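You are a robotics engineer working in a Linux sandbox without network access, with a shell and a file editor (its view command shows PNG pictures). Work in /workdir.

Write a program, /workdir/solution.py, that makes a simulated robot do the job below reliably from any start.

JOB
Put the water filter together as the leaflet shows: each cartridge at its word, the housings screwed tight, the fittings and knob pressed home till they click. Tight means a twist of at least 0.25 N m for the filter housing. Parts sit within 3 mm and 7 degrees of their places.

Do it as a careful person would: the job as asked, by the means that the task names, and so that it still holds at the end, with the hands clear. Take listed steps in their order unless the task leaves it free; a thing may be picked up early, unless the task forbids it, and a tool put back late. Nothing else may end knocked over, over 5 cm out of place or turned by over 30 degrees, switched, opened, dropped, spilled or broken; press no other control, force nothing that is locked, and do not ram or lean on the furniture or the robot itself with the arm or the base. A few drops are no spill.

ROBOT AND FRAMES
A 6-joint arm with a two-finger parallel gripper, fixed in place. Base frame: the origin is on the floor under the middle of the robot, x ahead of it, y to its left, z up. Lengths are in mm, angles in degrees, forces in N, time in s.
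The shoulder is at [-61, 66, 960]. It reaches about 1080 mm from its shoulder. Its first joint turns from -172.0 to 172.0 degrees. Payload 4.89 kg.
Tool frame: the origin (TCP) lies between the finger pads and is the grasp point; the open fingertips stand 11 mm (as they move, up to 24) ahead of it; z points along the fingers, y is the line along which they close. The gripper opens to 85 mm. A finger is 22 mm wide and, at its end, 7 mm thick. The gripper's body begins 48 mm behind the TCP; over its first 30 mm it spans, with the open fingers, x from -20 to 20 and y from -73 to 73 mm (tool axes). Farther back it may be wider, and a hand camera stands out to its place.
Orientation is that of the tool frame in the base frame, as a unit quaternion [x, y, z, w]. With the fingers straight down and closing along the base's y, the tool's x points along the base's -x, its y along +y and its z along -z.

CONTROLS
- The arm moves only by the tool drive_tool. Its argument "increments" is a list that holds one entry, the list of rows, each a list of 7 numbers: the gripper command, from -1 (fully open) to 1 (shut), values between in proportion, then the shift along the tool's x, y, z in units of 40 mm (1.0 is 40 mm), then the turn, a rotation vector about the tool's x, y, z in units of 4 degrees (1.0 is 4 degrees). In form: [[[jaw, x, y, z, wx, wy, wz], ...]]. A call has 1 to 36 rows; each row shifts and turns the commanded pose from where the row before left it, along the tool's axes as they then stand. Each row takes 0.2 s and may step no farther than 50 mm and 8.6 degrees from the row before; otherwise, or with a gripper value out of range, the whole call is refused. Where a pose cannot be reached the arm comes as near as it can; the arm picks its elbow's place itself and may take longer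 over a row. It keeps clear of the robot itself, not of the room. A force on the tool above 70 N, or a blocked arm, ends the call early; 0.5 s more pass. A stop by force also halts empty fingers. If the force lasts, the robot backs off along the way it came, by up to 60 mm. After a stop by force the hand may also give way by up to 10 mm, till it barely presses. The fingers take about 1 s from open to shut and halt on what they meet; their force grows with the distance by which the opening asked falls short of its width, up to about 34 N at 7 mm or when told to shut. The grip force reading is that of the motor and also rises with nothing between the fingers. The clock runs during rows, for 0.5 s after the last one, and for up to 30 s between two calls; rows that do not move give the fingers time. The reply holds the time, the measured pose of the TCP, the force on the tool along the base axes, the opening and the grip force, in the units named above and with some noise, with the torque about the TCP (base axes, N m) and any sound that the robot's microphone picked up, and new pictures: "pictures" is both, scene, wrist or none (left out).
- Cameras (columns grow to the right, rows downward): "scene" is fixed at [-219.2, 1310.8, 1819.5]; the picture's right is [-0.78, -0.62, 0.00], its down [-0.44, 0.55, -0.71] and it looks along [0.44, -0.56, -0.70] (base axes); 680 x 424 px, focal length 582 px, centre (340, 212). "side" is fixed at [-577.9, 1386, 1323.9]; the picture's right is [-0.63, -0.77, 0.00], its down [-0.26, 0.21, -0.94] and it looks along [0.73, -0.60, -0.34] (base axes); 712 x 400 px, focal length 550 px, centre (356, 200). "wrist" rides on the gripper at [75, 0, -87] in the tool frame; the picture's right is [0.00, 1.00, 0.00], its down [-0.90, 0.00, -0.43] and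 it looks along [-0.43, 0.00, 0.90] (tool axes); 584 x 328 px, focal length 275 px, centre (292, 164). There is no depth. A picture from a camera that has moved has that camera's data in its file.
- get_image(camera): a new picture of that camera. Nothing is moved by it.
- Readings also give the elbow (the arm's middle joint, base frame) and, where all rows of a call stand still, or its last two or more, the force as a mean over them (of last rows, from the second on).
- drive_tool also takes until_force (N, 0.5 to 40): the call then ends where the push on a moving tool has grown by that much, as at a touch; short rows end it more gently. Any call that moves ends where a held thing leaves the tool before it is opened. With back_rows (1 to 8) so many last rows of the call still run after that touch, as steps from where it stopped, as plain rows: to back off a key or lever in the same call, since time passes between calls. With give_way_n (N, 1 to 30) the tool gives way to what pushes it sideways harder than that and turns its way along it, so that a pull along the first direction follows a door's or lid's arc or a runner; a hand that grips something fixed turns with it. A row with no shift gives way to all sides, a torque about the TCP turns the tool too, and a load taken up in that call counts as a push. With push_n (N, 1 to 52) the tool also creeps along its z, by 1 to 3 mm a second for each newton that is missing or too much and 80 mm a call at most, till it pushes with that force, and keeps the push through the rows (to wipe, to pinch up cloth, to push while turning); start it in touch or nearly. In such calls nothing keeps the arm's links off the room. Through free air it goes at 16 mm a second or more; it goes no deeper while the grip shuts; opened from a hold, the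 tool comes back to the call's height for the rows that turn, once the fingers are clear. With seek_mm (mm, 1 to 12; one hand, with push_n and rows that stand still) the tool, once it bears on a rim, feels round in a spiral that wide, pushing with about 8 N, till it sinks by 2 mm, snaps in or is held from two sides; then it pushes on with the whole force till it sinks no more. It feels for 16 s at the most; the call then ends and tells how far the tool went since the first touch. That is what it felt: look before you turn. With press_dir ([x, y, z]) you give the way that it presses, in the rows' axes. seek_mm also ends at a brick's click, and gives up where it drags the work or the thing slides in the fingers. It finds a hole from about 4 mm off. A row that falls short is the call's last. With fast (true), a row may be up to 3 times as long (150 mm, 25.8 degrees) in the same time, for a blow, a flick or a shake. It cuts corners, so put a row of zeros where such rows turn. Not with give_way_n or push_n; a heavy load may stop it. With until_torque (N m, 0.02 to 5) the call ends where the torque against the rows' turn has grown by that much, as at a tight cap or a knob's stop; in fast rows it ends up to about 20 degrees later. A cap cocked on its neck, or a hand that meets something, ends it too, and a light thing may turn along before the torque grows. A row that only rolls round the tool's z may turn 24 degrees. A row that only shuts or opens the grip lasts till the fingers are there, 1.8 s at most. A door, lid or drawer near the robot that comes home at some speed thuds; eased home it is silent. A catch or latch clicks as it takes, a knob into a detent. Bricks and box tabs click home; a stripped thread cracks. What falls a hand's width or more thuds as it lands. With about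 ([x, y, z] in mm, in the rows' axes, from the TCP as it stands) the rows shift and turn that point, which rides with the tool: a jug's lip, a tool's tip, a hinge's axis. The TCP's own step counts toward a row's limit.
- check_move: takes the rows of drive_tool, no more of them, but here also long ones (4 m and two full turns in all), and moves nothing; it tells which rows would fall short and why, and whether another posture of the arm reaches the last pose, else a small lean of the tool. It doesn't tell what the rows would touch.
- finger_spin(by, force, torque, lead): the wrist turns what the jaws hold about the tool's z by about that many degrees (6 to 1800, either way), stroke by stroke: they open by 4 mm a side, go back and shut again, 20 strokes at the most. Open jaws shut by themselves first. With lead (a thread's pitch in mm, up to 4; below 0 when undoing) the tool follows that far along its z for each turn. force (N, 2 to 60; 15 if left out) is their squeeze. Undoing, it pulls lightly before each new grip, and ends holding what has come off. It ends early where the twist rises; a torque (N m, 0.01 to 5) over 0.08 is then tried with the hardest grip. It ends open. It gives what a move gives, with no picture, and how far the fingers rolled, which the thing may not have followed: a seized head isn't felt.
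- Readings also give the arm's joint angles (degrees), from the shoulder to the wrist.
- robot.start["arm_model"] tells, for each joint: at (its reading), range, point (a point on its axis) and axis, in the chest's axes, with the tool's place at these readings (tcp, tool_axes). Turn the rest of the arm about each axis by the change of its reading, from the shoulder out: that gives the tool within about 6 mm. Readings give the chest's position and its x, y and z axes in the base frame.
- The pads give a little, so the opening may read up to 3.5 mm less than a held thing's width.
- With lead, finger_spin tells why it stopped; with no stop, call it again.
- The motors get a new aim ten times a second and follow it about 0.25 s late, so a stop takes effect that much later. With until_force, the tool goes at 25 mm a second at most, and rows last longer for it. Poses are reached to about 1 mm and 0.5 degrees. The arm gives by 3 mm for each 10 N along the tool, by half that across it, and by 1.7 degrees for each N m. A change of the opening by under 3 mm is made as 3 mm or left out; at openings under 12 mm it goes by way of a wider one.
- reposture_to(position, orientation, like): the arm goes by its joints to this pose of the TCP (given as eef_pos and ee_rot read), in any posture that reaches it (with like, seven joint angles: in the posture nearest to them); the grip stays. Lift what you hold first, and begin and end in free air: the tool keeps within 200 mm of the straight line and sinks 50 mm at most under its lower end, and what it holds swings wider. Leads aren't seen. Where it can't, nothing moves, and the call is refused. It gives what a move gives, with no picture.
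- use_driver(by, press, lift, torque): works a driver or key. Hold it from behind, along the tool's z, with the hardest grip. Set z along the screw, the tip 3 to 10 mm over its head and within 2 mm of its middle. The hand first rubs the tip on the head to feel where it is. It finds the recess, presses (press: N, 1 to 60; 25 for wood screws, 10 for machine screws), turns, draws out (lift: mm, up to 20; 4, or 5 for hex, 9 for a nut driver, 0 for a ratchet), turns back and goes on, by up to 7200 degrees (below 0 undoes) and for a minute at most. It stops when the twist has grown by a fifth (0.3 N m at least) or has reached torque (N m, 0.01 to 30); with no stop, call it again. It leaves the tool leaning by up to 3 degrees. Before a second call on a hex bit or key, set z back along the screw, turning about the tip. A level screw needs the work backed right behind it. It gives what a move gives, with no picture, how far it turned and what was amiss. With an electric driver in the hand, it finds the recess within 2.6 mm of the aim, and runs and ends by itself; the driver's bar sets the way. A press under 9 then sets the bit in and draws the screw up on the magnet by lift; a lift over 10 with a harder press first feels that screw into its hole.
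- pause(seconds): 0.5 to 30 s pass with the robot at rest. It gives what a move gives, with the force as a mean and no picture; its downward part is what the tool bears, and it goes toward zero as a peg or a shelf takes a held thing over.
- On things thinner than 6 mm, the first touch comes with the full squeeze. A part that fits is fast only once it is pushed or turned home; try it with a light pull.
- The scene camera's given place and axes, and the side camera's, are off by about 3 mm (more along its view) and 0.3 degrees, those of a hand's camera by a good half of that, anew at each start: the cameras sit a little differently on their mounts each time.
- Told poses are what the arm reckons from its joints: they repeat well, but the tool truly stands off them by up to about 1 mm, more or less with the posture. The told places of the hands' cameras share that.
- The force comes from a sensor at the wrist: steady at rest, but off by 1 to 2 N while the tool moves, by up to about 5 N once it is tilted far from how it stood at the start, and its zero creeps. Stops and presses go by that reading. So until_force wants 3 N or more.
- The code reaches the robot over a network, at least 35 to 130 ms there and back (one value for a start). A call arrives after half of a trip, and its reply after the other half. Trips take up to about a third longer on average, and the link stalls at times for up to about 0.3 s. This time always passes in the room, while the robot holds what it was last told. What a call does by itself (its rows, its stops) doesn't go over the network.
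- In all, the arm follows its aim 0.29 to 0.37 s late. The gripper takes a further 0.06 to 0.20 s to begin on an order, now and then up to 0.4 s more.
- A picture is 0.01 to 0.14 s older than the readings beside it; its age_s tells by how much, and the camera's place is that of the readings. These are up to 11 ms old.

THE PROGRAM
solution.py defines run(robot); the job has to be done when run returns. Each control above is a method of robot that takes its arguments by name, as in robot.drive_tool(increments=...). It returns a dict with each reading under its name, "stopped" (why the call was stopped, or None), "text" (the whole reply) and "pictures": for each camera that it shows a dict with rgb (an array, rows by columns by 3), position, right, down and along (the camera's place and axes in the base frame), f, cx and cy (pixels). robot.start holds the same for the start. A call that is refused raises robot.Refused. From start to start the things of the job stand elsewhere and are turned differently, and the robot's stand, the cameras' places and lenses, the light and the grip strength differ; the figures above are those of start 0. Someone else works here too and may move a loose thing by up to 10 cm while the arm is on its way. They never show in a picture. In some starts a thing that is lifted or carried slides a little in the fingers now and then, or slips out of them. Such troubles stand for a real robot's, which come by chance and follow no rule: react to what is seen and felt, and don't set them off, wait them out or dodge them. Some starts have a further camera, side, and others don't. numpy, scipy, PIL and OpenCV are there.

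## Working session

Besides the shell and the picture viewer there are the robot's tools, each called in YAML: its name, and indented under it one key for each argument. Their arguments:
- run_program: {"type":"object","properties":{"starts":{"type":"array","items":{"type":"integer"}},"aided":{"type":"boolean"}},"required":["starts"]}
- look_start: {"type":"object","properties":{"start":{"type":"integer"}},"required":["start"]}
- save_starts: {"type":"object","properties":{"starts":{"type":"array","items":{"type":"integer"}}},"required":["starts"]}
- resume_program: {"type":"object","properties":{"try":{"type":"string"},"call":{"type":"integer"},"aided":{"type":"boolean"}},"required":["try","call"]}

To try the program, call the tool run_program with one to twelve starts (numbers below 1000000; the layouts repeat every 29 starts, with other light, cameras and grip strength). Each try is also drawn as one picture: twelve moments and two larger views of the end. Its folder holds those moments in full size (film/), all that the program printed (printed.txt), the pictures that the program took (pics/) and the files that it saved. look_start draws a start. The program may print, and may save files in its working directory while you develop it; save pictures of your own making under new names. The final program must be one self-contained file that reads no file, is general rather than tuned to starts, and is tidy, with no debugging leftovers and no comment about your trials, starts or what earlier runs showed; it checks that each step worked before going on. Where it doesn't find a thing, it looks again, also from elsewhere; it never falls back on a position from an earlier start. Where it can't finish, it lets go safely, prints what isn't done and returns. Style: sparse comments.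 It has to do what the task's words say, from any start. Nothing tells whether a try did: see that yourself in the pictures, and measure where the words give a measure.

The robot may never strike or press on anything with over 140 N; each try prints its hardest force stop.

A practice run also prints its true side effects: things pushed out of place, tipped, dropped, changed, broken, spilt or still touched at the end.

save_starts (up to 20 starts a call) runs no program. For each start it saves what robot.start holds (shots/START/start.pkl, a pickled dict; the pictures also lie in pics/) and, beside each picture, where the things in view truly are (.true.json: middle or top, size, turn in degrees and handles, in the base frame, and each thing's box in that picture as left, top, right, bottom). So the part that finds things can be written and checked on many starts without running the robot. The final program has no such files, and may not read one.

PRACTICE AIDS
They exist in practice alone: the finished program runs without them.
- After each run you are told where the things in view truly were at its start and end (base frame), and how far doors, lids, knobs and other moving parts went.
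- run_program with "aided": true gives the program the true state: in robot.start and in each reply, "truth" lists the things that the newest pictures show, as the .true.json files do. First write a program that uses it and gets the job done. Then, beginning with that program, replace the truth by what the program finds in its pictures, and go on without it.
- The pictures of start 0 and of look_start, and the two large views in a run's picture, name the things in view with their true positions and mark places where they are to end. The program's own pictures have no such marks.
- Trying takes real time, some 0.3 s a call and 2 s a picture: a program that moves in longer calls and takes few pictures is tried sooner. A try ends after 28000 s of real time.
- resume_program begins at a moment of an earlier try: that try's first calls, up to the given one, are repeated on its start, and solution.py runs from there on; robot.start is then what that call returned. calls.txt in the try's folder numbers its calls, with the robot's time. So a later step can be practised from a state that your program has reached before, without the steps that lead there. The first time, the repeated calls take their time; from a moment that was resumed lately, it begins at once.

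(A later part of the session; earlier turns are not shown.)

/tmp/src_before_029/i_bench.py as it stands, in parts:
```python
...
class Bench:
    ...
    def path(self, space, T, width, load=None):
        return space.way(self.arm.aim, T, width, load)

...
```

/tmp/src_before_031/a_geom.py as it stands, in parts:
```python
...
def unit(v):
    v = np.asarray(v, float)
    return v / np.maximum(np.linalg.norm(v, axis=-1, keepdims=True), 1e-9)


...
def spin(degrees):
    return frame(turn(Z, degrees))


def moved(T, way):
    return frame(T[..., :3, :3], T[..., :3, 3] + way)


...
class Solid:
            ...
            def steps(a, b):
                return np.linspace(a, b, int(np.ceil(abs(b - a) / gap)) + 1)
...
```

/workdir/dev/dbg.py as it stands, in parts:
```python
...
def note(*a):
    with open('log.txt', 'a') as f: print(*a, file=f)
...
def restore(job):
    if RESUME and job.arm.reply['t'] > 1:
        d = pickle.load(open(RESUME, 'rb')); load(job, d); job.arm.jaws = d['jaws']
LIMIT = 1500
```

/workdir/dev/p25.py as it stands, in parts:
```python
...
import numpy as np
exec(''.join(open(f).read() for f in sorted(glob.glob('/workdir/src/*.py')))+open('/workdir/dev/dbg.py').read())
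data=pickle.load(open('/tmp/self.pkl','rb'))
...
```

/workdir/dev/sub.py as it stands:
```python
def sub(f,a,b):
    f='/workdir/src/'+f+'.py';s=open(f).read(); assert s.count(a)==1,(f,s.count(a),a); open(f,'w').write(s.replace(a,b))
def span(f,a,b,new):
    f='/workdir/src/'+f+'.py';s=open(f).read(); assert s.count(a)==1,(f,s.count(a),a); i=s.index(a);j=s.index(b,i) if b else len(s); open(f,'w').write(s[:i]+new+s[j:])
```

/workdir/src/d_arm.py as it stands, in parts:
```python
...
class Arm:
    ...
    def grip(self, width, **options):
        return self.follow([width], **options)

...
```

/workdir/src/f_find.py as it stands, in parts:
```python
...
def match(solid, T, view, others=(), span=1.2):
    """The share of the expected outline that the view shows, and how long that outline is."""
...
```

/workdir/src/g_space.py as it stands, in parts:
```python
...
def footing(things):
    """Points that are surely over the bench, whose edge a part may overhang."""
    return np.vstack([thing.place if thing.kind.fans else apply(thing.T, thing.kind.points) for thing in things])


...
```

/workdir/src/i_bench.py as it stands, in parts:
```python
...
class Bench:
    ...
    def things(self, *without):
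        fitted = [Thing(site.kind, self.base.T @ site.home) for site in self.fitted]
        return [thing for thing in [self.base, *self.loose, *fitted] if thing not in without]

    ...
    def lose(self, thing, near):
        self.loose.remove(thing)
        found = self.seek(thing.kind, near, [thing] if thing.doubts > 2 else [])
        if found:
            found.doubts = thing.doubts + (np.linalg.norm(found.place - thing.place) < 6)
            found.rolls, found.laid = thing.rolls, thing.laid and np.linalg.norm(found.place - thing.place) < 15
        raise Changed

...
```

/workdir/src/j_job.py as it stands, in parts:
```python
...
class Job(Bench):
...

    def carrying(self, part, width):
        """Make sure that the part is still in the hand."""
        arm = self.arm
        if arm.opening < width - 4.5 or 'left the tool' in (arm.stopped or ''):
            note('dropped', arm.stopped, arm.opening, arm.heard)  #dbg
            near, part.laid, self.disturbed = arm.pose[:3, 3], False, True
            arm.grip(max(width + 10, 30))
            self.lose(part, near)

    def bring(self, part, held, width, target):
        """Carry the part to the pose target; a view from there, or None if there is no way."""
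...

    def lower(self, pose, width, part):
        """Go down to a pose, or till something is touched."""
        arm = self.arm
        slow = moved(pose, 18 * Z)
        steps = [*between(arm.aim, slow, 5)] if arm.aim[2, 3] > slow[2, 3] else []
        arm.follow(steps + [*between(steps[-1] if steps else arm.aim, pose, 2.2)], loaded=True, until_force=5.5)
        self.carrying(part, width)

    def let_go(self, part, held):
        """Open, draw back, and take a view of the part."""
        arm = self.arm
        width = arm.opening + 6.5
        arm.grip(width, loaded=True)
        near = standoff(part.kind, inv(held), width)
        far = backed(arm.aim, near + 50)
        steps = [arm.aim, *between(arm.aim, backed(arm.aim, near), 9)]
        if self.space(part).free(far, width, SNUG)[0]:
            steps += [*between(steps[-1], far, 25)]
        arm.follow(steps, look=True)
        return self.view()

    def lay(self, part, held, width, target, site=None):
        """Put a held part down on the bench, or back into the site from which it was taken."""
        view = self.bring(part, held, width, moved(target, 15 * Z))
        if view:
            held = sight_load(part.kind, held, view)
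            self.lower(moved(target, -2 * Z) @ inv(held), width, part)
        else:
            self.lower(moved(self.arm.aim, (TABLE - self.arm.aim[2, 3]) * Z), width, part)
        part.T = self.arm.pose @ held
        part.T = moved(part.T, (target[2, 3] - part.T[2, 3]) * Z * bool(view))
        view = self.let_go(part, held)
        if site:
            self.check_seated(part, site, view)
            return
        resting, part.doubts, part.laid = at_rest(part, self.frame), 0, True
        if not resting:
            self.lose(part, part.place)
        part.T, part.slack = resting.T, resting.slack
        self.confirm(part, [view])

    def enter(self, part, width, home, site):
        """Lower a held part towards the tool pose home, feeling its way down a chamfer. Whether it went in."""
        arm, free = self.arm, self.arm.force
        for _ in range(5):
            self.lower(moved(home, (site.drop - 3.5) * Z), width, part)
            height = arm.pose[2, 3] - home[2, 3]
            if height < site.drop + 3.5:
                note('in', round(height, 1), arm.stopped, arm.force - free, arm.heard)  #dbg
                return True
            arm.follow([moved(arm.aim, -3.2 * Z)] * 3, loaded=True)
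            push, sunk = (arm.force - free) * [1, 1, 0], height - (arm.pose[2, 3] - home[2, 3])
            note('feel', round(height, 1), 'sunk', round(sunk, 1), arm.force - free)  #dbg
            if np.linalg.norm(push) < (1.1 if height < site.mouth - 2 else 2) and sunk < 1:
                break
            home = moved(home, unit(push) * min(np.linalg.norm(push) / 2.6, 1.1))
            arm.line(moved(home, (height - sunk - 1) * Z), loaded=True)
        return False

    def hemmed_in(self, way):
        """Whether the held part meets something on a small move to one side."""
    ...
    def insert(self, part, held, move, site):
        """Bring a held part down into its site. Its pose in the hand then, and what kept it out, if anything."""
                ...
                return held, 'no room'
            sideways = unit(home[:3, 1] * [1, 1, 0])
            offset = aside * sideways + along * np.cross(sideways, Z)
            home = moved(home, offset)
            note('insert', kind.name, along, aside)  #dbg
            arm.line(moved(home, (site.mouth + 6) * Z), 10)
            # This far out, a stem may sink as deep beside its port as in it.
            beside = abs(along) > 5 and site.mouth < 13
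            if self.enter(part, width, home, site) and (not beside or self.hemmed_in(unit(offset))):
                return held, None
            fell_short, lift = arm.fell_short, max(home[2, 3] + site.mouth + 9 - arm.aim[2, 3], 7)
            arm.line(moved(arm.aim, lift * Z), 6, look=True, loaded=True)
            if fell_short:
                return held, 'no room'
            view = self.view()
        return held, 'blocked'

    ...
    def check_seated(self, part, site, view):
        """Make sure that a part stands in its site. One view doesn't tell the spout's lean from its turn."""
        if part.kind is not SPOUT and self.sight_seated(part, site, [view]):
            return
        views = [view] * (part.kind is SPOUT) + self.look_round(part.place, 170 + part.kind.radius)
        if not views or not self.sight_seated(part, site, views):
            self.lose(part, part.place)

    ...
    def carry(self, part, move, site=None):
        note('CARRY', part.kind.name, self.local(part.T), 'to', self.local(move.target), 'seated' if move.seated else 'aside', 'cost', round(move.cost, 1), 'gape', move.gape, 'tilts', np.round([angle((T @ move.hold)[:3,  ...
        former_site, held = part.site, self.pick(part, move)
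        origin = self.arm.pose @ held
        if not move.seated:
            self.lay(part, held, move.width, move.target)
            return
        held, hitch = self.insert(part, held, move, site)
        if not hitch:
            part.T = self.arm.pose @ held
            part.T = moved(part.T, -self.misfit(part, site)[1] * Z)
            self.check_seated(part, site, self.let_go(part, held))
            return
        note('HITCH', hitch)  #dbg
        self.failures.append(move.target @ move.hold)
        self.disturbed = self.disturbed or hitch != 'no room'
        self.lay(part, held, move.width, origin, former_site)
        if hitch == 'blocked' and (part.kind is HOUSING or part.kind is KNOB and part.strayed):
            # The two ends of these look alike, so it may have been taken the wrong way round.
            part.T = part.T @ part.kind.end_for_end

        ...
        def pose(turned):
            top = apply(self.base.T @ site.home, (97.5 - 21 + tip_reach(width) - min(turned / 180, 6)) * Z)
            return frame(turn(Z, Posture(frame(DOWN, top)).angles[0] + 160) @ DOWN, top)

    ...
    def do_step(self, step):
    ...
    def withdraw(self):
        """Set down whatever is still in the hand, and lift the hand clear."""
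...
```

View /tmp/v.png

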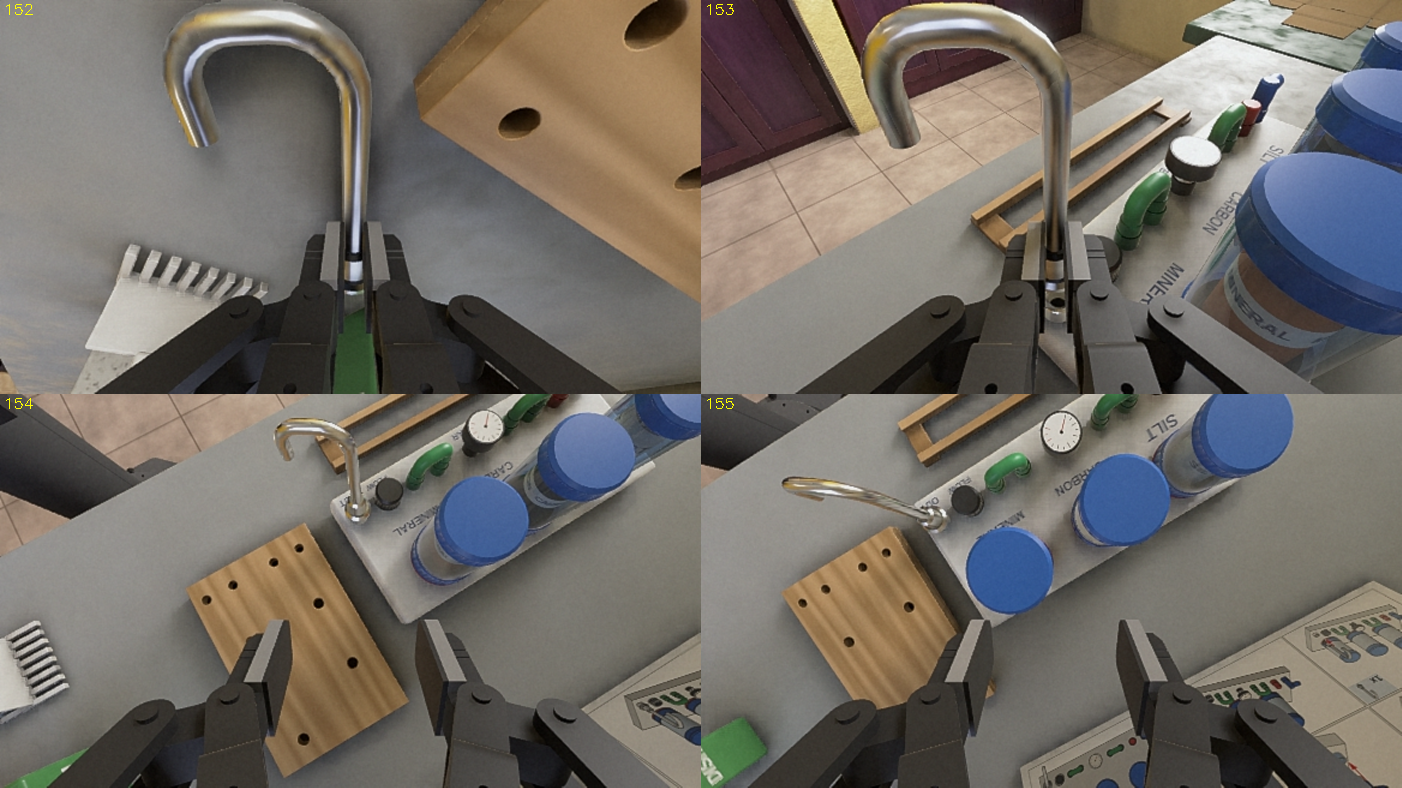

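```bash
cd /workdir; cat src/h_plan.py; cat src/e_parts.py
```

```text
# ---------------------------------------------------------------- planning grips

PICK = ((TIGHT, 7, 9), (SNUG, 12, 3), (ROOMY, 18, 0))
PLACE = ((TIGHT, 6, 6), (SNUG, 6, 2), (ROOMY, 6, 0))
FLOOR, STOPOVER, ROLLS = 1.2, 4, 3


def strain(poses):
    """A cost for tool poses that are tilted or near the end of the arm's range."""
    posture = Posture(poses)
    _, _, yaw, roll = np.abs(posture.angles.T)
    return ((angle(poses[:, :3, 2], -Z) / 45) ** 2 + (roll / 150) ** 4 + (yaw / 55) ** 4
            + np.maximum(posture.span - 765, 0) / 10)


class Holds:
    """For each grip on a thing at pose T: the best tool pose, how far the jaws open there, and the cost.

    tiers: margins, spare opening and the cost of having no more room than that, the tightest first.
    """

    def __init__(self, space, grips, T, tiers):
        poses = T @ grips.turns[:, None] @ grips.poses
        tilt, slope = angle(poses[..., :3, 2], -Z), np.abs(90 - angle(poses[..., :3, 1], Z))
        live = (tilt < 78) & (slope < 39)
        live[live] = space.headroom(poses[live], BODY.skin(60), 0) > 5
        for back in (0, 66):
            live[live] = space.reaches(backed(poses[live], back))
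        retreats = [backed(poses, back) for back in (0, 18, 40)]
        cost, gape = np.full(live.shape, np.inf), np.zeros(live.shape)
        for width in np.unique(grips.widths):
            ok = live & (grips.widths == width)
            for margins, spare, dislike in tiers:
                ok = space.fits(poses, ok, width, margins, FLOOR)
                for retreat in retreats:
                    ok = space.fits(retreat, ok, width + spare, margins, FLOOR)
                cost[ok], gape[ok] = dislike, width + spare
        ok = np.isfinite(cost)
        cost[ok] += strain(poses[ok]) + slope[ok] / 6 + space.disfavour(poses[ok])
        best = cost.argmin(0), np.arange(cost.shape[1])
        self.poses, self.gapes, self.costs = poses[best], gape[best], cost[best]


class Stop:
    """A pose at which a part can be put down or taken up; with a site, in that site."""

    def __init__(self, planner, T, site=None):
        self.space, self.kind, self.grips = planner.space, planner.kind, planner.grips
        self.T, self.seated = T, site is not None
        self.drop, self.hover = (site.drop, site.mouth + 14) if site else (planner.drop, 15 + planner.drop)

    def picks(self):
        return Holds(self.space, self.grips, self.T, PICK)

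    def places(self):
        return Holds(self.space, self.grips, moved(self.T, self.drop * Z), PLACE)


class Move:
    """Taking a part at one stop, with the tool at hold in the part's frame, and bringing it to target."""

    def __init__(self, start, end, index):
        pick, place = start.picks.poses[index], moved(end.places.poses[index], -end.drop * Z)
        self.hold, self.gape, self.width = inv(start.T) @ pick, start.picks.gapes[index], start.grips.widths[index]
        self.target, self.seated = place @ inv(self.hold), end.seated
        self.firm = start.grips.costs[index] < 9
        load = apply(inv(self.hold), start.kind.solid.skin(7))
        self.passable = start.space.way(pick, moved(place, end.hover * Z), self.width, load) is not None


def standoff(kind, hold, width):
    """How far back from a grip the fingertips are clear of the thing."""
    return np.clip(tip_reach(width) - apply(inv(hold), kind.points)[:, 2].min() + 12, 30, 65)


class Planner:
    """Finds moves for a part in a space that doesn't hold that part.

    extent: points that mark out the bench. drop: from how high over the bench the part may be let go.
    """

    def __init__(self, space, part, extent, grips=None, drop=0):
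        self.space, self.part, self.extent, self.kind, self.drop = space, part, extent, part.kind, drop
        self.grips = grips or part.kind.grips
        self.start = Stop(self, part.T)

    def grippable(self):
        return np.isfinite(self.start.picks.costs).any()

    def cheapest(self, goal, stops=()):
        """The cost and the first move of the cheapest chain of moves to the goal, by way of any of the stops."""
        starts, ends = [self.start, *stops], [goal, *stops]
        for _ in range(8):
            legs = (np.array([stop.picks.costs for stop in starts])[:, None] + self.grips.costs
                    + np.array([stop.places.costs for stop in ends]))
            costs, onward = legs.min(-1), np.r_[0, np.full(len(stops), np.inf)]
            for _ in range(2):
                onward[1:] = (costs[1:] + onward).min(1) + STOPOVER
            here, chain = 0, []
            while np.isfinite((costs[0] + onward).min()) and all(move.passable for move in chain):
                there = (costs[here] + onward).argmin()
                index = legs[here, there].argmin()
                chain.append(Move(starts[here], ends[there], index))
                if not chain[-1].passable:
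                    ends[there].places.costs[index] = np.inf
                elif there == 0:
                    chain[0].cost, chain[0].legs = (costs[0] + onward).min(), len(chain)  #dbg
                    return (costs[0] + onward).min(), chain[0]
                here = there
            if not chain:
                break
        return np.inf, None

    def bench_stops(self):
        """For one free spot after another, the poses in which the part could be laid down there."""
        kind, lays = self.kind, []
        for rest in kind.rests[:3]:
            if rest[2, 2] > -.9 and abs(apply(rest, kind.points)[:, 2].min()) < 2:
                turns = spin(np.arange(0, 360 if abs(rest[2, 2]) < .9 or kind.repeat else 1, 45))
                lays += [*(turns @ moved(rest, -apply(rest, kind.middle) * [1, 1, 0]))]
        for x, y in free_spots(self.space, kind, self.extent):
            poses = self.space.bench @ shift(x, y, 0) @ np.array(lays)
            stops = [Stop(self, T) for T in poses if self.space.headroom(T, kind.points, 12) > -2]
            yield [stop for stop in stops if np.isfinite(stop.places.costs).any()]

    def aside(self):
        """A move to free bench."""
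        for stops in self.bench_stops() if self.grippable() else ():
            stops.sort(key=lambda stop: (self.start.picks.costs + self.grips.costs + stop.places.costs).min())
            for stop in stops[:2]:
                if move := self.cheapest(stop)[1]:
                    return move
        return None

    def home(self, site, base):
        """The first move on the part's way to a site. A keyed part may stop in the site turned another way."""
        if not self.grippable():
            return None
        goal = Stop(self, base @ site.home, site)
        head = self.kind.points[self.kind.points[:, 2] > 17]
        turned = [Stop(self, T, site) for T in goal.T @ spin(np.arange(45, 360, 45))
                  if self.kind.repeat == 360 and self.space.headroom(T, head, 4) > 2]
        stops, move, enough = [], None, 12 + self.start.picks.costs.min()
        for more in itertools.chain([[], turned], self.bench_stops()):
            stops += more
            cost, move = self.cheapest(goal, stops)
            if cost < enough:
                break
            enough += 4
        return move

    def rescue(self):
        """A move to free bench, if need be with one of the spare grips."""
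        if move := self.aside():
            return move
        kind, options = self.kind, []
        turns = spin(np.arange(0, 360, kind.repeat or (5 if kind.radius > 40 else 15)))
        for close, width, centres in kind.spares:
            for centre in centres:
                grips = nips(np.array(centre), close, width)
                costs = Holds(self.space, Grips(grips, turns), self.part.T, PICK).costs
                options += [(cost + grip[2], grip) for cost, grip in zip(costs, grips) if np.isfinite(cost)]
        options.sort(key=lambda option: option[0])
        options = options[:30] + options[30::len(options) // 120 + 1]
        grips = [grip for _, grip in options if takes(kind.solid, *grip[:2])]
        for drop in (0, 7) if grips else ():
            if move := Planner(self.space, self.part, self.extent, Grips(grips, turns), drop).aside():
                return move
        return None

    def roll(self):
        """For a round part on its side: a pose of the shut fingertips on it, and how far one stroke rolls it."""
        T, kind = self.part.T, self.kind
        if kind.repeat or abs(T[2, 2]) > .3:
            return None
        radius = kind.points[:, 0].max()
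        places = apply(T, np.outer((1, .6, 1.4, .25, 1.75), kind.middle)) + .93 * radius * Z
        tips = [G for tilt in (0, 20, 35, 40, 45, 50, 60) for G in spin(np.arange(0, 360, 15)) @ fingertip(tilt)]
        options = []
        for way in np.outer((.4, -.4), radius * unit(np.cross(T[:3, 2], Z))):
            poses = np.array([moved(G, place - way) for place in places for G in tips])
            costs = strain(poses) + self.space.disfavour(poses) + np.repeat((0, 1, 1, 3, 3), len(tips))
            for step in range(ROLLS + 2):
                costs[~self.space.free(moved(poses, step * way), 0, SNUG, FLOOR)] = np.inf
            costs[~self.space.reaches(backed(poses, 60))] = np.inf
            end = moved(T, ROLLS * way)
            if np.isfinite(costs.min()) and self.space.headroom(moved(T, 1.5 * way), kind.points, 0) > -2:
                later = min(Holds(self.space, kind.grips, end, PICK).costs.min(), 40)
                later += np.linalg.norm(end[:3, 3] - HUB) / 20
                options.append((costs.min() + later, poses[costs.argmin()], way))
        return min(options, key=lambda option: option[0])[1:] if options else None


def fingertip(tilt):
    """The tool pose that sets the shut fingertips on the origin; tilted, with their lower edge."""
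    return frame(turn(Y, tilt) @ DOWN) @ shift(11 * np.sign(tilt), 0, -tip_reach(0))


def free_spots(space, kind, extent):
    """Places within the extent with room for a kind, those that the arm reaches best first."""
    x, y = cell_places(8)
    room = ndimage.distance_transform_edt(space.heights[4::8, 4::8] < 1) * 8 * CELL
    places = apply(space.bench, np.stack([x, y, 0 * x], -1))
    score = np.minimum(room, kind.radius + 50) - np.abs(np.linalg.norm((places - HUB)[..., :2], axis=-1) - 600) / 8
    score[(within(extent, space.bench, x, y) < kind.radius * .6) | (room < kind.radius * .5 + 14)] = -np.inf
    for _ in range(7):
        best = np.unravel_index(score.argmax(), score.shape)
        if np.isfinite(score[best]):
            yield x[best], y[best]
            score[np.hypot(x - x[best], y - y[best]) < 60] = -np.inf


# ---------------------------------------------------------------- the kit
# The base's frame has its origin on the bench, x from IN to OUT and y from the ports to the necks.
# A part's frame has its origin at the end that goes in, and lines up with the base's when it is home.

TABLE, DECK, BLOCK_TOP, RACK_TOP = 740, 28, 20, 12
NECKS, NECK_Y, PORT_Y = (-86, 0, 86), 32, -42
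PORTS = {-130: 'blue', -100: 'red', -68: 'green', -40: 'green', 0: 'black', 40: 'green', 68: 'green', 130: 'metal'}
UPRIGHT = np.eye(4)
NEEDLE = 225


class Kind:
    """A sort of thing.

    rests: how it stands or lies, the likeliest first. repeat: the turn about z after which its shape
    is the same (0: any). marked: its face tells how it is turned all the same. fans: its usual grips.
    spares: further closing axes, each with its width and the points on which it may close.
    """

    def __init__(self, name, pieces, rests, repeat=0, pitch=2.5, fans=(), spares=(), marked=False):
        self.name, self.solid, self.rests, self.repeat = name, Solid(pieces, pitch), rests, repeat
        self.fans, self.spares, self.marked = fans, spares, marked
        self.points = self.solid.skin(4 if fans else 20)
        self.middle = (self.points.min(0) + self.points.max(0)) / 2
        self.radius = np.linalg.norm(self.points - self.middle, axis=1).max()
        self.turns = spin(np.arange(0, 360, 360 if marked else repeat or 15))
        self.end_for_end = upturned(2 * self.middle[2])

    def grips(self):
        grips = [grip for fan in self.fans for grip in fan if takes(self.solid, *grip[:2])]
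        rounds = spin(np.arange(0, 360, 15 if self.marked else 360))
        return Grips([(S @ G, *rest) for S in rounds for G, *rest in grips], self.turns)


def lying(height, roll=0, pitch=0):
    return shift(0, 0, height) @ frame(turn(Y, 90 + pitch) @ turn(Z, roll))


def upturned(height):
    return frame(turn(Y, 180), (0, 0, height))


def base_pieces():
    pieces = box((-145.8, -68.5, 0), (145.8, 68.5, 27.7), 'white') + post(27.7, 40.6, 3.9, 'grey', at=(98, PORT_Y))
    for x in NECKS:
        at = (x, NECK_Y)
        pieces += post(27.7, 44.3, 23.6, 'grey', at=at) + post(44.3, 44.35, 20.1, 'hole', at=at)
        pieces += post(44.3, 51.5, 6.7, 'grey', at=at)
    for x, tone in PORTS.items():
        pieces += post(27.7, 39.4, 7.8 if tone == 'green' else 8.8, tone, at=(x, PORT_Y))
    return pieces


def cartridge(name, tone):
    pieces = post(0, 6, 18.8, 'grey') + post(6, 50.3, 18.3, tone) + post(50.3, 64.9, 18.4, 'white')
    pieces += post(64.9, 77, 18.3, tone) + post(77, 85.5, 18.8, 'grey')
    pieces += post(85.5, 85.55, 16.9, tone, bore=10) + post(85.5, 85.55, 6.8, 'hole')
    return Kind(name, pieces, [UPRIGHT, lying(18.8)],
                fans=[fan(z * Z, Y, -Z, 37, (12,), cost=(70 - z) / 14) for z in (70, 56, 42)],
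                spares=[(Y, 37, [z * Z for z in (9, 31, 54, 76)])])


def link_pieces():
    pieces = pipe([(-14, 0, 18.4)] + bend(-5.1, 28.2, 8.9, 180, 90) + bend(5.1, 28.2, 8.9, 90, 0) + [(14, 0, 18.4)],
                  5.7, 'green')
    for x in (-14, 14):
        pieces += post(0, 11.5, 4.15, 'white', at=(x, 0)) + post(11.5, 20.4, 6.66, 'green', at=(x, 0))
    return pieces


def spout():
    path = np.array([(0, -y, z) for y, z in ((0, 32), (0, 100), (1.8, 109), (7.3, 116.7), (15, 121.1), (26, 122.2),
                                             (38.9, 119), (44.4, 108), (44.1, 93))])
    pieces = post(0, 12, 5, 'white') + post(12, 15.5, 11.7, 'metal') + post(15.5, 32.1, 7.7, 'metal')
    fans = [fan(25 * Z, Y, -Z, 15.6, dips=(5, 7), tilts=BOTH_WAYS),
            fan(path[4:6].mean(0), X, -Z, 8.8, (9,), tilts=STEEP, cost=1)]
    fans += [fan(z * Z, Y, -Z, 8.8, dips=(3.1, 5.5), tilts=BOTH_WAYS, cost=z / 60) for z in (44, 60, 76, 90)]
    for a, b in (path[4:6], path[7:9]):
        fans.append(fan((a + b) / 2, np.cross(X, unit(b - a)), unit(b - a), 8.8, dips=(2.6,), tilts=BOTH_WAYS, cost=2))
    runs = (Z, [z * Z for z in (44, 68, 92)] + [path[7:9].mean(0)]), (Y, [path[5]])
    spares = [(turn(run, degrees) @ X, 8.8, centres) for run, centres in runs for degrees in range(0, 180, 30)]
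    on_collar, over_edge = [lying(12.3, -1.2, 4.1), lying(12.3, 181.2, 4.1)], [lying(4.4), lying(4.4, 180)]
    return Kind('spout', pieces + pipe(path, 4.2, 'metal'), on_collar + over_edge, 360, fans=fans, spares=spares)


BASE = Kind('base', base_pieces(), [UPRIGHT], 360)
BLOCK = Kind('block', box((-65, -98, 0), (65, 98, BLOCK_TOP), 'wood'), [UPRIGHT], 180)
RACK = Kind('rack', box((-125, -20.5, 0), (125, -13.5, 11.8), 'wood') + box((-125, 13.5, 0), (125, 20.5, 11.8), 'wood')
            + box((-125, -13.5, 0), (-108, 13.5, 4), 'wood') + box((108, -13.5, 0), (125, 13.5, 4), 'wood'),
            [UPRIGHT], 180)
LEAFLET = Kind('leaflet', box((-210, 0, -1), (210, 297, 0), 'paper', shift(0, 0, 1) @ frame(turn(X, 62)))
               + box((-190, 18, 0), (190, 140, 30), 'paper', edges=False), [UPRIGHT], 360)
SEAL = Kind('seal', post(0, 5, 28.46, 'red', bore=24.2), [UPRIGHT, shift(0, 0, RACK_TOP)],
            fans=[fan((26.3, 0, 4.3), X, -Z, 6.5, (2.5,), tilts=(0,))],
            spares=[(turn(Y, tilt) @ X, 6.5, [(26.3, 0, 4.3)]) for tilt in (0, 22, -22)])
CARTRIDGES = [cartridge('silt cartridge', 'white'), cartridge('carbon cartridge', 'black'),
              cartridge('mineral cartridge', 'orange')]
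HOUSING = Kind('housing', post(0, 17.4, 27.8, 'blue', bore=23) + post(17.4, 81.9, 27, 'glass')
               + post(81.9, 95.8, 27.8, 'blue') + post(95.8, 98.2, 26, 'blue'), [UPRIGHT, lying(27.8)],
               fans=[fan(z * Z, Y, -Z, 56.3, (13,), cost=abs(78 - z) / 14) for z in (84, 72, 58)]
               + [fan(z * Z, Y, -Z, 56.3, (4.5,), tilts=TILTS[5:], cost=4) for z in (68, 44)],
               spares=[(Y, 56.3, [z * Z for z in (10, 36, 62, 88)])])
LINK = Kind('link', link_pieces(), [UPRIGHT, lying(6.9, 90, 1.5)], 180, 1.8,
            [fan(20 * Z, X, -Z, 41.9, (6,), (5,), BOTH_WAYS), fan(37 * Z, Y, -Z, 11.4, (8,), tilts=STEEP, cost=1)],
            [(X, 41.9, [16 * Z, 22 * Z]), (Z, 43, [(x, 0, 21.5) for x in (-8, 8)])])
ELBOW = Kind('elbow', post(0, 11.5, 5.1, 'white') + post(11.5, 36.2, 8, 'blue')
             + rod((0, 0, 28.2), (-22.2, 0, 28.2), 6.7, 'blue') + rod((-22.2, 0, 28.2), (-25, 0, 28.2), 5.5, 'white'),
             [lying(8, 90), lying(8, -90)], 360, 1.8,
             [fan((-8.5, 0, 28.2), X, -Z, 33, (6,), (6,), BOTH_WAYS), fan(28 * Z, Y, -Z, 16, (8,), tilts=STEEP)],
             [(Z, 36.2, [18.1 * Z]), (Z, 13.4, [(-17, 0, 28.2)]), (X, 16, [15 * Z]), (X, 33, [(-8.5, 0, 28.2)]),
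              (turn(Y, -42) @ Z, 45, [(-10, 0, 16.8)])])
STOPPER = Kind('stopper', post(0, 11.5, 5, 'white') + post(11.5, 26.5, 7.6, 'red'),
               [lying(7.8), upturned(26.5)], 0, 1.5,
               [fan(21 * Z, Y, -Z, 15.8, (6,), (5.8,)), fan(23.5 * Z, Y, -Z, 15.8, dips=(5.6, 3.5), cost=.5)],
               [(Y, 15.8, [15 * Z, 21 * Z]), (Z, 27.5, [13.5 * Z])])
GAUGE = Kind('gauge', post(0, 12, 5, 'white') + post(12, 21.2, 7, 'metal') + post(21.2, 34.55, 16.74, 'black')
             + post(34.55, 34.65, 14.9, 'white'),
             [UPRIGHT, shift(0, 0, 8), lying(16.7), upturned(34.65), lying(4.4, pitch=-29)],
             fans=[fan(28 * Z, Y, -Z, 33.3, (7, 4), (6,), (0, 15, 30, 45, 60, 90, 135))],
             spares=[(Y, 33.3, [26 * Z]), (Z, 34.6, [17.3 * Z])], marked=True)
KNOB = Kind('knob', post(0, 17, 12.95, 'black'), [UPRIGHT, lying(13)], pitch=2,
            fans=[fan(10 * Z, Y, -Z, 25.9, (6.5, 3.5), (6,), (0, 15, 30, 45, 60, 90, 135))],
            spares=[(Y, 25.9, [8.5 * Z]), (Z, 17, [8.5 * Z])])
SPOUT = spout()


class Site:
    """A part's place on the base.

    mouth: how far over its home the part first meets the base. drop: from how high it may be let go.
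    """

    def __init__(self, kind, x, y, z=DECK, mouth=12, drop=3):
        self.kind, self.home, self.mouth, self.drop = kind, shift(x, y, z), mouth, drop
        self.presses, self.clicked = 0, False


def leaflet_steps():
    return [[Site(SEAL, x, NECK_Y, mouth=17, drop=16.2) for x in NECKS],
            [Site(kind, x, NECK_Y, mouth=26, drop=1) for kind, x in zip(CARTRIDGES, NECKS)],
            [Site(HOUSING, x, NECK_Y, 40, mouth=74, drop=0) for x in sorted(NECKS, key=abs)],
            [Site(LINK, x, PORT_Y) for x in (-54, 54)],
            [Site(STOPPER, -100, PORT_Y), Site(ELBOW, -130, PORT_Y)],
            [Site(GAUGE, 0, PORT_Y)], [Site(KNOB, 98, PORT_Y, 30, mouth=11)], [Site(SPOUT, 130, PORT_Y)]]
```

```bash
cd /workdir; python3 - <<'E'
import glob,re
rows=[]
for f in sorted(glob.glob('runs/0[23][0-9]_start*/log.txt')):
    if int(f[5:8])<26: continue
    kind=None
    for l in open(f):
        if l.startswith('CARRY'):
            kind=l.split()[1]; tilt=re.findall(r'tilts \[\s*([\d.]+)\s+([\d.]+)',l); yaw=re.findall(r"'yaw', ([-\d.]+)\)",l)
        if l.startswith('in ') and kind in('spout','elbow'):
            m=re.match(r'in ([-\d.]+) (.*?)\[\s*([-\d.]+)\s+([-\d.]+)\s+([-\d.]+)',l)
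            rows.append((kind,float(tilt[0][1]),yaw[-1],m.group(1),m.group(2)[:34],m.group(5),f[5:-8]))
for r in sorted(rows): print(*r)
E
```

```text
elbow 0.0 -0.0 -0.2 None  1.5 030_start311
elbow 0.0 -0.0 0.3 None  1. 031_start294
elbow 0.0 -0.0 0.5 None  1.9 031_start292
elbow 0.0 -0.0 1.5 None  3.3 032_start298
elbow 0.0 -0.0 1.9 stopped in row 3: the force on the 0.4 034_start302
elbow 0.0 0.0 -0.0 None  0.7 031_start306
elbow 0.0 0.0 -0.1 None  -0.1 030_start307
elbow 0.0 0.0 -0.4 None  0.2 032_start299
elbow 0.0 0.0 -0.5 None  0.1 035_start307
elbow 0.0 0.0 0.5 None  -0.1 028_start209
elbow 0.0 0.0 1.6 stopped in row 10: the force on th 0. 028_start210
elbow 15.0 -0.0 -0.1 None  0.7 032_start291
elbow 15.0 -0.0 -0.3 None  0.5 031_start306
elbow 15.0 -0.0 -0.6 None  0.2 030_start306
elbow 15.0 -0.0 0.2 None  0.8 032_start296
elbow 15.0 -0.0 0.2 None  2.2 028_start212
elbow 15.0 -0.0 0.3 None  -0.7 035_start297
elbow 15.0 -0.0 0.4 None  0.4 032_start295
elbow 15.0 -0.0 0.7 None  0.8 035_start303
elbow 15.0 -0.0 0.7 None  2.2 027_start133
elbow 15.0 -0.0 0.9 None  3.1 030_start308
elbow 15.0 -0.0 0.9 None  3.8 034_start301
elbow 15.0 -0.0 1.0 None  1.7 035_start305
elbow 15.0 -0.0 1.0 None  4.5 027_start130
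elbow 15.0 -0.0 1.8 None  4.2 030_start315
elbow 15.0 -0.0 2.8 stopped in row 4: the force on the 1. 030_start315
elbow 15.0 -0.0 3.0 stopped in row 5: the force on the 0.4 034_start309
elbow 15.0 -0.0 3.2 stopped in row 3: the force on the -1.4 034_start312
elbow 15.0 0.0 -0.2 None  2.2 032_start311
elbow 15.0 0.0 0.3 stopped in row 3: the force on the 0.4 031_start304
elbow 15.0 0.0 0.4 None  1.3 034_start303
elbow 15.0 0.0 0.9 None  2.9 032_start290
elbow 15.0 0.0 1.0 None  3.3 035_start316
elbow 15.0 0.0 1.2 None  1.7 034_start309
elbow 15.0 0.0 2.0 stopped in row 2: the force on the -0.5 031_start311
elbow 15.0 0.0 5.8 stopped in row 10: the force on th 2.3 034_start312
elbow 30.0 -0.0 0.4 None  2.2 035_start314
elbow 30.0 -0.0 0.9 None  5.8 034_start300
elbow 30.0 -0.0 1.0 stopped in row 3: the force on the 0.9 030_start315
elbow 30.0 -0.0 1.6 stopped in row 3: the force on the 0.2 027_start132
elbow 30.0 -0.0 4.6 stopped in row 5: the force on the -0.6 035_start313
elbow 30.0 0.0 0.3 None  2.6 031_start307
elbow 30.0 0.0 0.7 None  2.9 030_start317
elbow 30.0 0.0 1.4 None  4.2 027_start135
elbow 30.0 0.0 1.8 None  4.5 034_start305
elbow 30.0 0.0 3.7 stopped in row 5: the force on the -0.6 034_start310
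elbow 30.0 135.0 1.0 None  2.7 034_start303
elbow 30.0 90.0 1.2 stopped in row 3: the force on the 1.1 030_start307
elbow 30.0 90.0 2.1 stopped in row 5: the force on the 0.4 031_start306
elbow 30.0 90.0 2.2 stopped in row 10: the force on th 0.5 030_start306
elbow 38.0 135.0 1.3 None  3.8 034_start300
elbow 38.0 135.0 1.5 None  4.2 034_start303
elbow 38.0 135.0 1.6 None  5. 035_start303
elbow 38.0 135.0 3.1 stopped in row 5: the force on the -0.5 032_start291
elbow 45.0 -0.0 1.5 None  4.8 030_start293
elbow 45.0 135.0 1.5 None  3.4 034_start312
elbow 45.0 135.0 1.5 stopped in row 3: the force on the 0.9 031_start307
elbow 45.0 135.0 1.6 None  4.3 034_start312
elbow 45.0 135.0 1.9 None  5.1 034_start312
elbow 45.0 135.0 1.9 stopped in row 10: the force on th 1.7 027_start132
elbow 45.0 135.0 2.2 stopped in row 10: the force on th 1.1 030_start308
elbow 45.0 135.0 2.2 stopped in row 10: the force on th 1.4 034_start301
elbow 45.0 135.0 2.3 stopped in row 4: the force on the 0.9 027_start130
elbow 45.0 135.0 3.7 stopped in row 3: the force on the 0.2 034_start302
elbow 45.0 135.0 4.0 stopped in row 10: the force on th -0.3 035_start307
elbow 45.0 135.0 4.8 stopped in row 3: the force on the -0.8 035_start314
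elbow 45.0 90.0 5.6 stopped in row 3: the force on the -1.1 031_start294
elbow 52.0 135.0 1.1 None  4.4 035_start297
elbow 52.0 135.0 1.2 None  3.5 030_start315
elbow 52.0 135.0 1.5 None  4.2 027_start133
elbow 52.0 135.0 1.5 stopped in row 10: the force on th 1. 030_start317
elbow 52.0 135.0 1.6 None  4.4 031_start311
elbow 52.0 135.0 1.6 stopped in row 10: the force on th 0.9 030_start311
elbow 52.0 135.0 1.6 stopped in row 5: the force on the 1.3 032_start311
elbow 52.0 135.0 1.8 None  3.2 032_start299
elbow 52.0 135.0 2.2 stopped in row 10: the force on th 1.1 028_start210
elbow 60.0 135.0 0.7 None  2.9 032_start296
elbow 60.0 135.0 0.8 None  4. 028_start212
elbow 60.0 135.0 0.9 None  2.9 032_start295
elbow 60.0 135.0 1.2 None  3.5 030_start304
elbow 60.0 135.0 1.2 None  4.6 028_start209
elbow 60.0 135.0 1.2 stopped in row 10: the force on th 0.8 031_start304
elbow 60.0 135.0 1.3 None  4.6 035_start316
elbow 60.0 135.0 1.4 None  1.6 031_start292
elbow 60.0 135.0 1.6 None  5.1 034_start305
elbow 60.0 135.0 1.6 stopped in row 3: the force on the 1.5 034_start309
elbow 60.0 135.0 1.8 stopped in row 10: the force on th 1. 035_start305
elbow 60.0 135.0 2.2 stopped in row 5: the force on the 1.1 032_start290
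elbow 60.0 135.0 2.4 stopped in row 10: the force on th -0.6 032_start298
elbow 60.0 135.0 2.5 stopped in row 10: the force on th 0.4 035_start313
elbow 60.0 135.0 4.7 stopped in row 3: the force on the -0.9 027_start135
elbow 60.0 135.0 6.2 stopped in row 4: the force on the 0. 034_start310
spout 0.0 -0.0 -0.1 None  0.3 030_start317
spout 0.0 -0.0 0.1 None  0. 026_start63
spout 0.0 -0.0 0.1 None  0.2 030_start293
spout 0.0 -0.0 0.1 None  1.4 028_start212
spout 0.0 -0.0 0.3 None  1.6 032_start299
spout 0.0 -0.0 0.5 None  2.5 026_start73
spout 0.0 -0.0 6.3 stopped in row 3: the force on the 2.7 034_start300
spout 0.0 0.0 -0.0 None  1.6 034_start302
spout 0.0 0.0 -0.1 None  2.6 034_start312
spout 0.0 0.0 0.3 stopped in row 10: the force on th 0.3 030_start315
spout 0.0 0.0 0.7 None  2.8 026_start68
spout 0.0 0.0 0.9 None  3. 026_start66
spout 38.0 -0.0 2.4 stopped in row 10: the force on th 1.1 034_start310
spout 38.0 -0.0 4.0 stopped in row 5: the force on the 1.5 035_start313
spout 38.0 -0.0 4.2 stopped in row 2: the force on the 2.1 035_start316
spout 38.0 0.0 1.3 None  4.4 032_start311
spout 38.0 0.0 4.2 stopped in row 4: the force on the 1. 027_start132
spout 38.0 0.0 5.1 stopped in row 9: the force on the 0.9 030_start307
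spout 45.0 0.0 1.0 None  4.9 032_start295
spout 45.0 0.0 1.4 stopped in row 10: the force on th 1.3 027_start135
spout 45.0 0.0 1.8 stopped in row 10: the force on th 1.1 034_start309
spout 52.0 -0.0 0.2 None  3.6 026_start69
spout 52.0 -0.0 0.8 stopped in row 10: the force on th 1.2 026_start84
spout 52.0 -0.0 1.5 stopped in row 3: the force on the 1.3 027_start133
spout 52.0 -0.0 1.8 stopped in row 10: the force on th 1.1 032_start290
spout 52.0 -0.0 1.8 stopped in row 10: the force on th 1.8 032_start298
spout 52.0 -0.0 2.5 stopped in row 4: the force on the 2. 032_start296
spout 52.0 -0.0 3.2 stopped in row 4: the force on the 1.7 035_start314
spout 52.0 0.0 1.0 stopped in row 10: the force on th 1.7 026_start81
spout 52.0 0.0 1.2 stopped in row 10: the force on th 1.8 035_start297
spout 52.0 0.0 1.6 stopped in row 3: the force on the 1. 032_start291
spout 52.0 0.0 1.9 stopped in row 3: the force on the 1.3 030_start308
spout 52.0 0.0 2.4 stopped in row 3: the force on the 1.5 034_start301
spout 52.0 0.0 2.7 stopped in row 3: the force on the 2.1 035_start307
spout 52.0 45.0 1.0 stopped in row 3: the force on the 1. 034_start300
spout 52.0 90.0 1.0 None  4. 034_start312
spout 52.0 90.0 2.4 stopped in row 10: the force on th 1.8 026_start63
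spout 60.0 -0.0 0.6 None  3.2 027_start130
spout 60.0 -45.0 1.8 stopped in row 3: the force on the 1.2 026_start66
spout 60.0 0.0 2.0 stopped in row 3: the force on the 1. 035_start305
spout 60.0 45.0 0.8 None  3.5 026_start68
spout 60.0 45.0 2.0 stopped in row 10: the force on th 1.5 030_start293
spout 60.0 90.0 0.8 None  2.8 034_start302
spout 60.0 90.0 0.8 None  3.1 030_start317
spout 70.0 45.0 0.9 stopped in row 3: the force on the 1.7 026_start73
spout 70.0 45.0 1.1 stopped in row 10: the force on th 1.3 034_start303
spout 70.0 45.0 2.0 stopped in row 3: the force on the 1.1 032_start299
spout 70.0 45.0 2.2 stopped in row 10: the force on th 1.5 028_start212
spout 70.0 45.0 2.7 stopped in row 10: the force on th 1.2 030_start315
```

```bash
cd /workdir; cat dev/sub.py; cat dev/build.sh; cat dev/final.sh; sed -n 360,371p runs/035_start303/calls.txt; cat dev/e13.py; ls runs/035_start303/*.pkl | tail -2
```

```text
def sub(f,a,b):
    f='/workdir/src/'+f+'.py';s=open(f).read(); assert s.count(a)==1,(f,s.count(a),a); open(f,'w').write(s.replace(a,b))
def span(f,a,b,new):
    f='/workdir/src/'+f+'.py';s=open(f).read(); assert s.count(a)==1,(f,s.count(a),a); i=s.index(a);j=s.index(b,i) if b else len(s); open(f,'w').write(s[:i]+new+s[j:])
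#!/bin/bash
cd /workdir; (cat src/*.py dev/dbg.py; for x in "$@"; do echo "$x"; done) > solution.py; python -c "import solution" && wc -l solution.py; rm -rf __pycache__
#!/bin/bash
cd /workdir; cat src/*.py | grep -v '#dbg$' > solution.py; python - <<'P'
import ast,re,collections
s=open('solution.py').read();t=ast.parse(s)
names=collections.Counter(re.findall(r'[A-Za-z_]\w*',s))
for n in ast.walk(t):
    if isinstance(n,(ast.FunctionDef,ast.ClassDef)) and names[n.name]<2: print('unused def',n.name)
    if isinstance(n,ast.Name) and isinstance(n.ctx,ast.Store) and names[n.id]<2: print('unused name',n.id,n.lineno)
    if isinstance(n,ast.Attribute) and isinstance(n.ctx,ast.Store) and len(re.findall(r'\.'+n.attr+r'\b',s))<2: print('unused attr',n.attr,n.lineno)
    if isinstance(n,ast.FunctionDef):
        loads={m.id for m in ast.walk(n) if isinstance(m,ast.Name) and isinstance(m.ctx,ast.Load)}
        for m in ast.walk(n):
            if isinstance(m,ast.Name) and isinstance(m.ctx,ast.Store) and m.id not in loads and m.id!='_': print('unused local',m.id,m.lineno)
        for a in n.args.args:
            if a.arg not in loads and a.arg!='self': print('unused arg',n.name,a.arg)
for i,l in enumerate(s.split('\n')):
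    if len(l)>120 or l!=l.rstrip(): print('long',i+1,l)
import builtins
g={};exec(compile(s,'s','exec'),g)
bound={m.id for m in ast.walk(t) if isinstance(m,ast.Name) and isinstance(m.ctx,ast.Store)}|{a.arg for a in ast.walk(t) if isinstance(a,ast.arg)}|{n.name for n in ast.walk(t) if isinstance(n,(ast.FunctionDef,ast.ExceptHandler))}
print('undefined',{m.id for m in ast.walk(t) if isinstance(m,ast.Name)}-set(g)-set(dir(builtins))-bound)
P
wc -l solution.py; rm -rf __pycache__
360 935.5 s drive_tool
361 938.1 s drive_tool
362 939.6 s drive_tool
363 944.1 s drive_tool
364 946.3 s drive_tool
365 948.2 s drive_tool
366 949.5 s drive_tool
367 950.3 s drive_tool
368 951.9 s drive_tool
369 953.4 s drive_tool
370 957.2 s drive_tool
371 958.6 s drive_tool


class Clumsy(Job):
    rng = np.random.default_rng(int(os.getcwd().split('start')[-1]) if 'start' in os.getcwd() else 0)
    dropped = []

    def bring(self, part, held, width, target):
        name = part.kind.name.split()[-1]
        if self.dropped.count(name) < 1 and self.rng.random() < CHANCE.get(name, .3):
            space, pose = self.space(part), target @ inv(held)
            path = space.way(self.arm.aim, pose, width, apply(held, part.kind.solid.skin(7)))
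            if path is not None and len(path) > 8:
                k = self.rng.integers(4, min(len(path) - 2, 12))
                self.dropped.append(name)
                note('LET FALL', name, k, len(path), self.local(path[k] @ held))
                self.arm.follow(path[:k] + [width + (4 if part.kind is SEAL else 14)] + path[k:k + 2])
                self.arm.line(moved(self.arm.aim, 25 * Z))
                self.arm.grip(0)
                self.carrying(part, width)
                note('STILL HELD')
        return Job.bring(self, part, held, width, target)


CHANCE = dict(seal=.45, cartridge=.55, housing=.45, link=.3)
LIMIT = 2300


def run(robot):
    job = Clumsy(robot)
    restore(job)
    try:
        job.assemble()
    except Stuck as reason:
        print('Stopped:', reason)
    job.withdraw()
    print(job.dropped, len(job.fitted))
runs/035_start303/state14.pkl
runs/035_start303/state15.pkl
```

```bash
cd /workdir; cat > /tmp/ed.py <<'E'
import sys; sys.path.insert(0,'/workdir/dev')
from sub import *
span('j_job','''    def carrying(self, part, width):''','''    def bring(self''','''    def slipped(self, width):
        """Whether the part has left the hand, and so may have knocked others about."""
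        gone = self.arm.opening < width - 4.5 or 'left the tool' in (self.arm.stopped or '')
        if gone: note('dropped', self.arm.stopped, self.arm.opening, self.arm.heard)  #dbg
        self.disturbed = self.disturbed or gone
        return gone

    def carrying(self, part, width):
        """Make sure that the part is still in the hand."""
        if self.slipped(width):
            near, part.laid = self.arm.pose[:3, 3], False
            self.arm.grip(max(width + 10, 30))
            self.lose(part, near)

''')
sub('j_job','''    def lower(self, pose, width, part):''','''    def lower(self, pose):''')
sub('j_job','''loaded=True, until_force=5.5)
        self.carrying(part, width)
''','''loaded=True, until_force=5.5)
''')
sub('j_job','''    def let_go(self, part, held):''','''    def let_go(self, part, held, width):''')
sub('j_job','''        width = arm.opening + 6.5
''','''        width = max(arm.opening, width) + 6.5
''')
sub('j_job','''            self.lower(moved(target, -2 * Z) @ inv(held), width, part)
''','''            self.lower(moved(target, -2 * Z) @ inv(held))
''')
sub('j_job','''* Z), width, part)
        part.T = self.arm.pose @ held
''','''* Z))
        self.carrying(part, width)
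        part.T = self.arm.pose @ held
''')
sub('j_job','''        view = self.let_go(part, held)
''','''        view = self.let_go(part, held, width)
''')
sub('j_job','''    def enter(self, part, width, home, site):
        """Lower a held part towards the tool pose home, feeling its way down a chamfer. Whether it went in."""''','''    def enter(self, width, home, site):
        """Lower a held part towards the tool pose home, feeling its way down a chamfer. Whether it went in or fell."""''')
sub('j_job','''            self.lower(moved(home, (site.drop - 3.5) * Z), width, part)
''','''            self.lower(moved(home, (site.drop - 3.5) * Z))
''')
sub('j_job','''            if height < site.drop + 3.5:
''','''            if self.slipped(width) or height < site.drop + 3.5:
''')
sub('j_job','''            if self.enter(part, width, home, site) and (not beside or self.hemmed_in(unit(offset))):''','''            if self.enter(width, home, site) and (not beside or self.slipped(width) or self.hemmed_in(unit(offset))):''')
sub('j_job','''self.let_go(part, held))''','''self.let_go(part, held, move.width))''')
E
python3 /tmp/ed.py; sed -i 's/^LIMIT = 1500/LIMIT = 2200/' dev/dbg.py
cat > dev/e31.py <<'E'


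def run(robot):
    job = Job(robot)
    restore(job)
    job.arm.jaws = 0
    part = [t for t in job.loose if t.kind is SPOUT][0]
    site = job.steps[-1][0]
    job.extent = footing(job.things())
    part.T = job.base.T @ site.home @ spin(45)
    held = inv(job.arm.pose) @ part.T
    try:
        job.check_seated(part, site, job.let_go(part, held, 8.8))
        job.do_step(job.steps[-1])
    except (Stuck, Changed) as reason:
        print('Stopped:', repr(reason))
    job.withdraw()
    print(len(job.fitted))
E
dev/build.sh "RESUME='/workdir/runs/035_start303/state15.pkl'" "LIMIT=1300" "$(cat dev/e31.py)"
```

```text
2599 solution.py
```

resume_program:
  try: "035_start303"
  call: 368

```text
start 303: the program crashed; ended at 952 s after 0 calls; force stops 0; side effects: purifier spout is still touched; picture: runs/036_start303/film.png
truly, at the start (base frame, mm): filter base middle [554.0, -552.0, 767.0], turned -178.0 degrees; housing seal middle [643.0, -429.0, 755.0], turned -180.0 degrees; silt cartridge middle [579.0, -692.0, 783.0], turned -83.0 degrees; housing seal middle [555.0, -430.0, 755.0], turned -180.0 degrees; carbon cartridge middle [748.0, -429.0, 783.0], turned 2.0 degrees; housing seal middle [467.0, -430.0, 755.0], turned -180.0 degrees; mineral cartridge middle [752.0, -539.0, 783.0], turned 100.0 degrees; link tube middle [339.0, -739.0, 763.0], turned -30.0 degrees; link tube middle [311.0, -399.0, 763.0], turned -49.0 degrees; filter housing middle [855.0, -479.0, 768.0], turned -164.0 degrees; filter housing middle [855.0, -576.0, 789.0], turned 157.0 degrees; filter housing middle [793.0, -692.0, 768.0], turned -138.0 degrees; inlet elbow middle [193.0, -596.0, 748.0], turned 132.0 degrees; drain stopper middle [250.0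, -781.0, 748.0], turned 63.0 degrees; pressure gauge middle [412.0, -739.0, 758.0], turned 157.0 degrees; filter spout middle [192.0, -484.0, 749.0], turned 13.0 degrees
truly, at the end (base frame, mm): filter base middle [554.0, -551.0, 767.0], turned -179.0 degrees; housing seal middle [641.0, -580.0, 771.0], turned 148.0 degrees; silt cartridge middle [642.0, -580.0, 811.0], turned -53.0 degrees; housing seal middle [556.0, -582.0, 771.0], turned -165.0 degrees; carbon cartridge middle [556.0, -582.0, 811.0], turned -28.0 degrees; housing seal middle [470.0, -585.0, 771.0], turned -151.0 degrees; mineral cartridge middle [469.0, -585.0, 811.0], turned 130.0 degrees; link tube middle [500.0, -510.0, 791.0], turned 2.0 degrees; link tube middle [606.0, -507.0, 791.0], turned -178.0 degrees; filter housing middle [469.0, -585.0, 823.0], turned -123.0 degrees; filter housing middle [641.0, -580.0, 823.0], turned 151.0 degrees; filter housing middle [555.0, -583.0, 823.0], turned 160.0 degrees; inlet elbow middle [692.0, -505.0, 787.0], turned -177.0 degrees; drain stopper middle [653.0, -506.0, 782.0], turned 22.0 degrees; pressure gauge middle [553.0, -509.0, 786.0], turned -178.0 degrees; filter spout middle [410.0, -497.0, 835.0], turned -113.0 degrees
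Traceback (most recent call last):
  File "solution.py", line 2585, in run
    job = Job(robot)
  File "solution.py", line 2006, in __init__
    super().__init__(robot)
    ~~~~~~~~~~~~~~~~^^^^^^^
  File "solution.py", line 1688, in __init__
    self.arm, self.error = Arm(robot), np.eye(4)
                           ~~~^^^^^^^
  File "solution.py", line 679, in __init__
    self.mount = inv(self.pose) @ camera_pose(robot.start['pictures']['wrist'])
                                              ~~~~~~~~~~~~~~~~~~~~~~~^^^^^^^^^
KeyError: 'wrist'
```

```bash
cd /workdir; sed -i "s/^    job = Job(robot)/    robot.start['pictures'] = robot.get_image(camera='wrist')['pictures']\n    job = Job(robot)/" dev/e31.py; dev/build.sh "RESUME='/workdir/runs/035_start303/state15.pkl'" "LIMIT=1300" "$(cat dev/e31.py)"
```

```text
2600 solution.py
```

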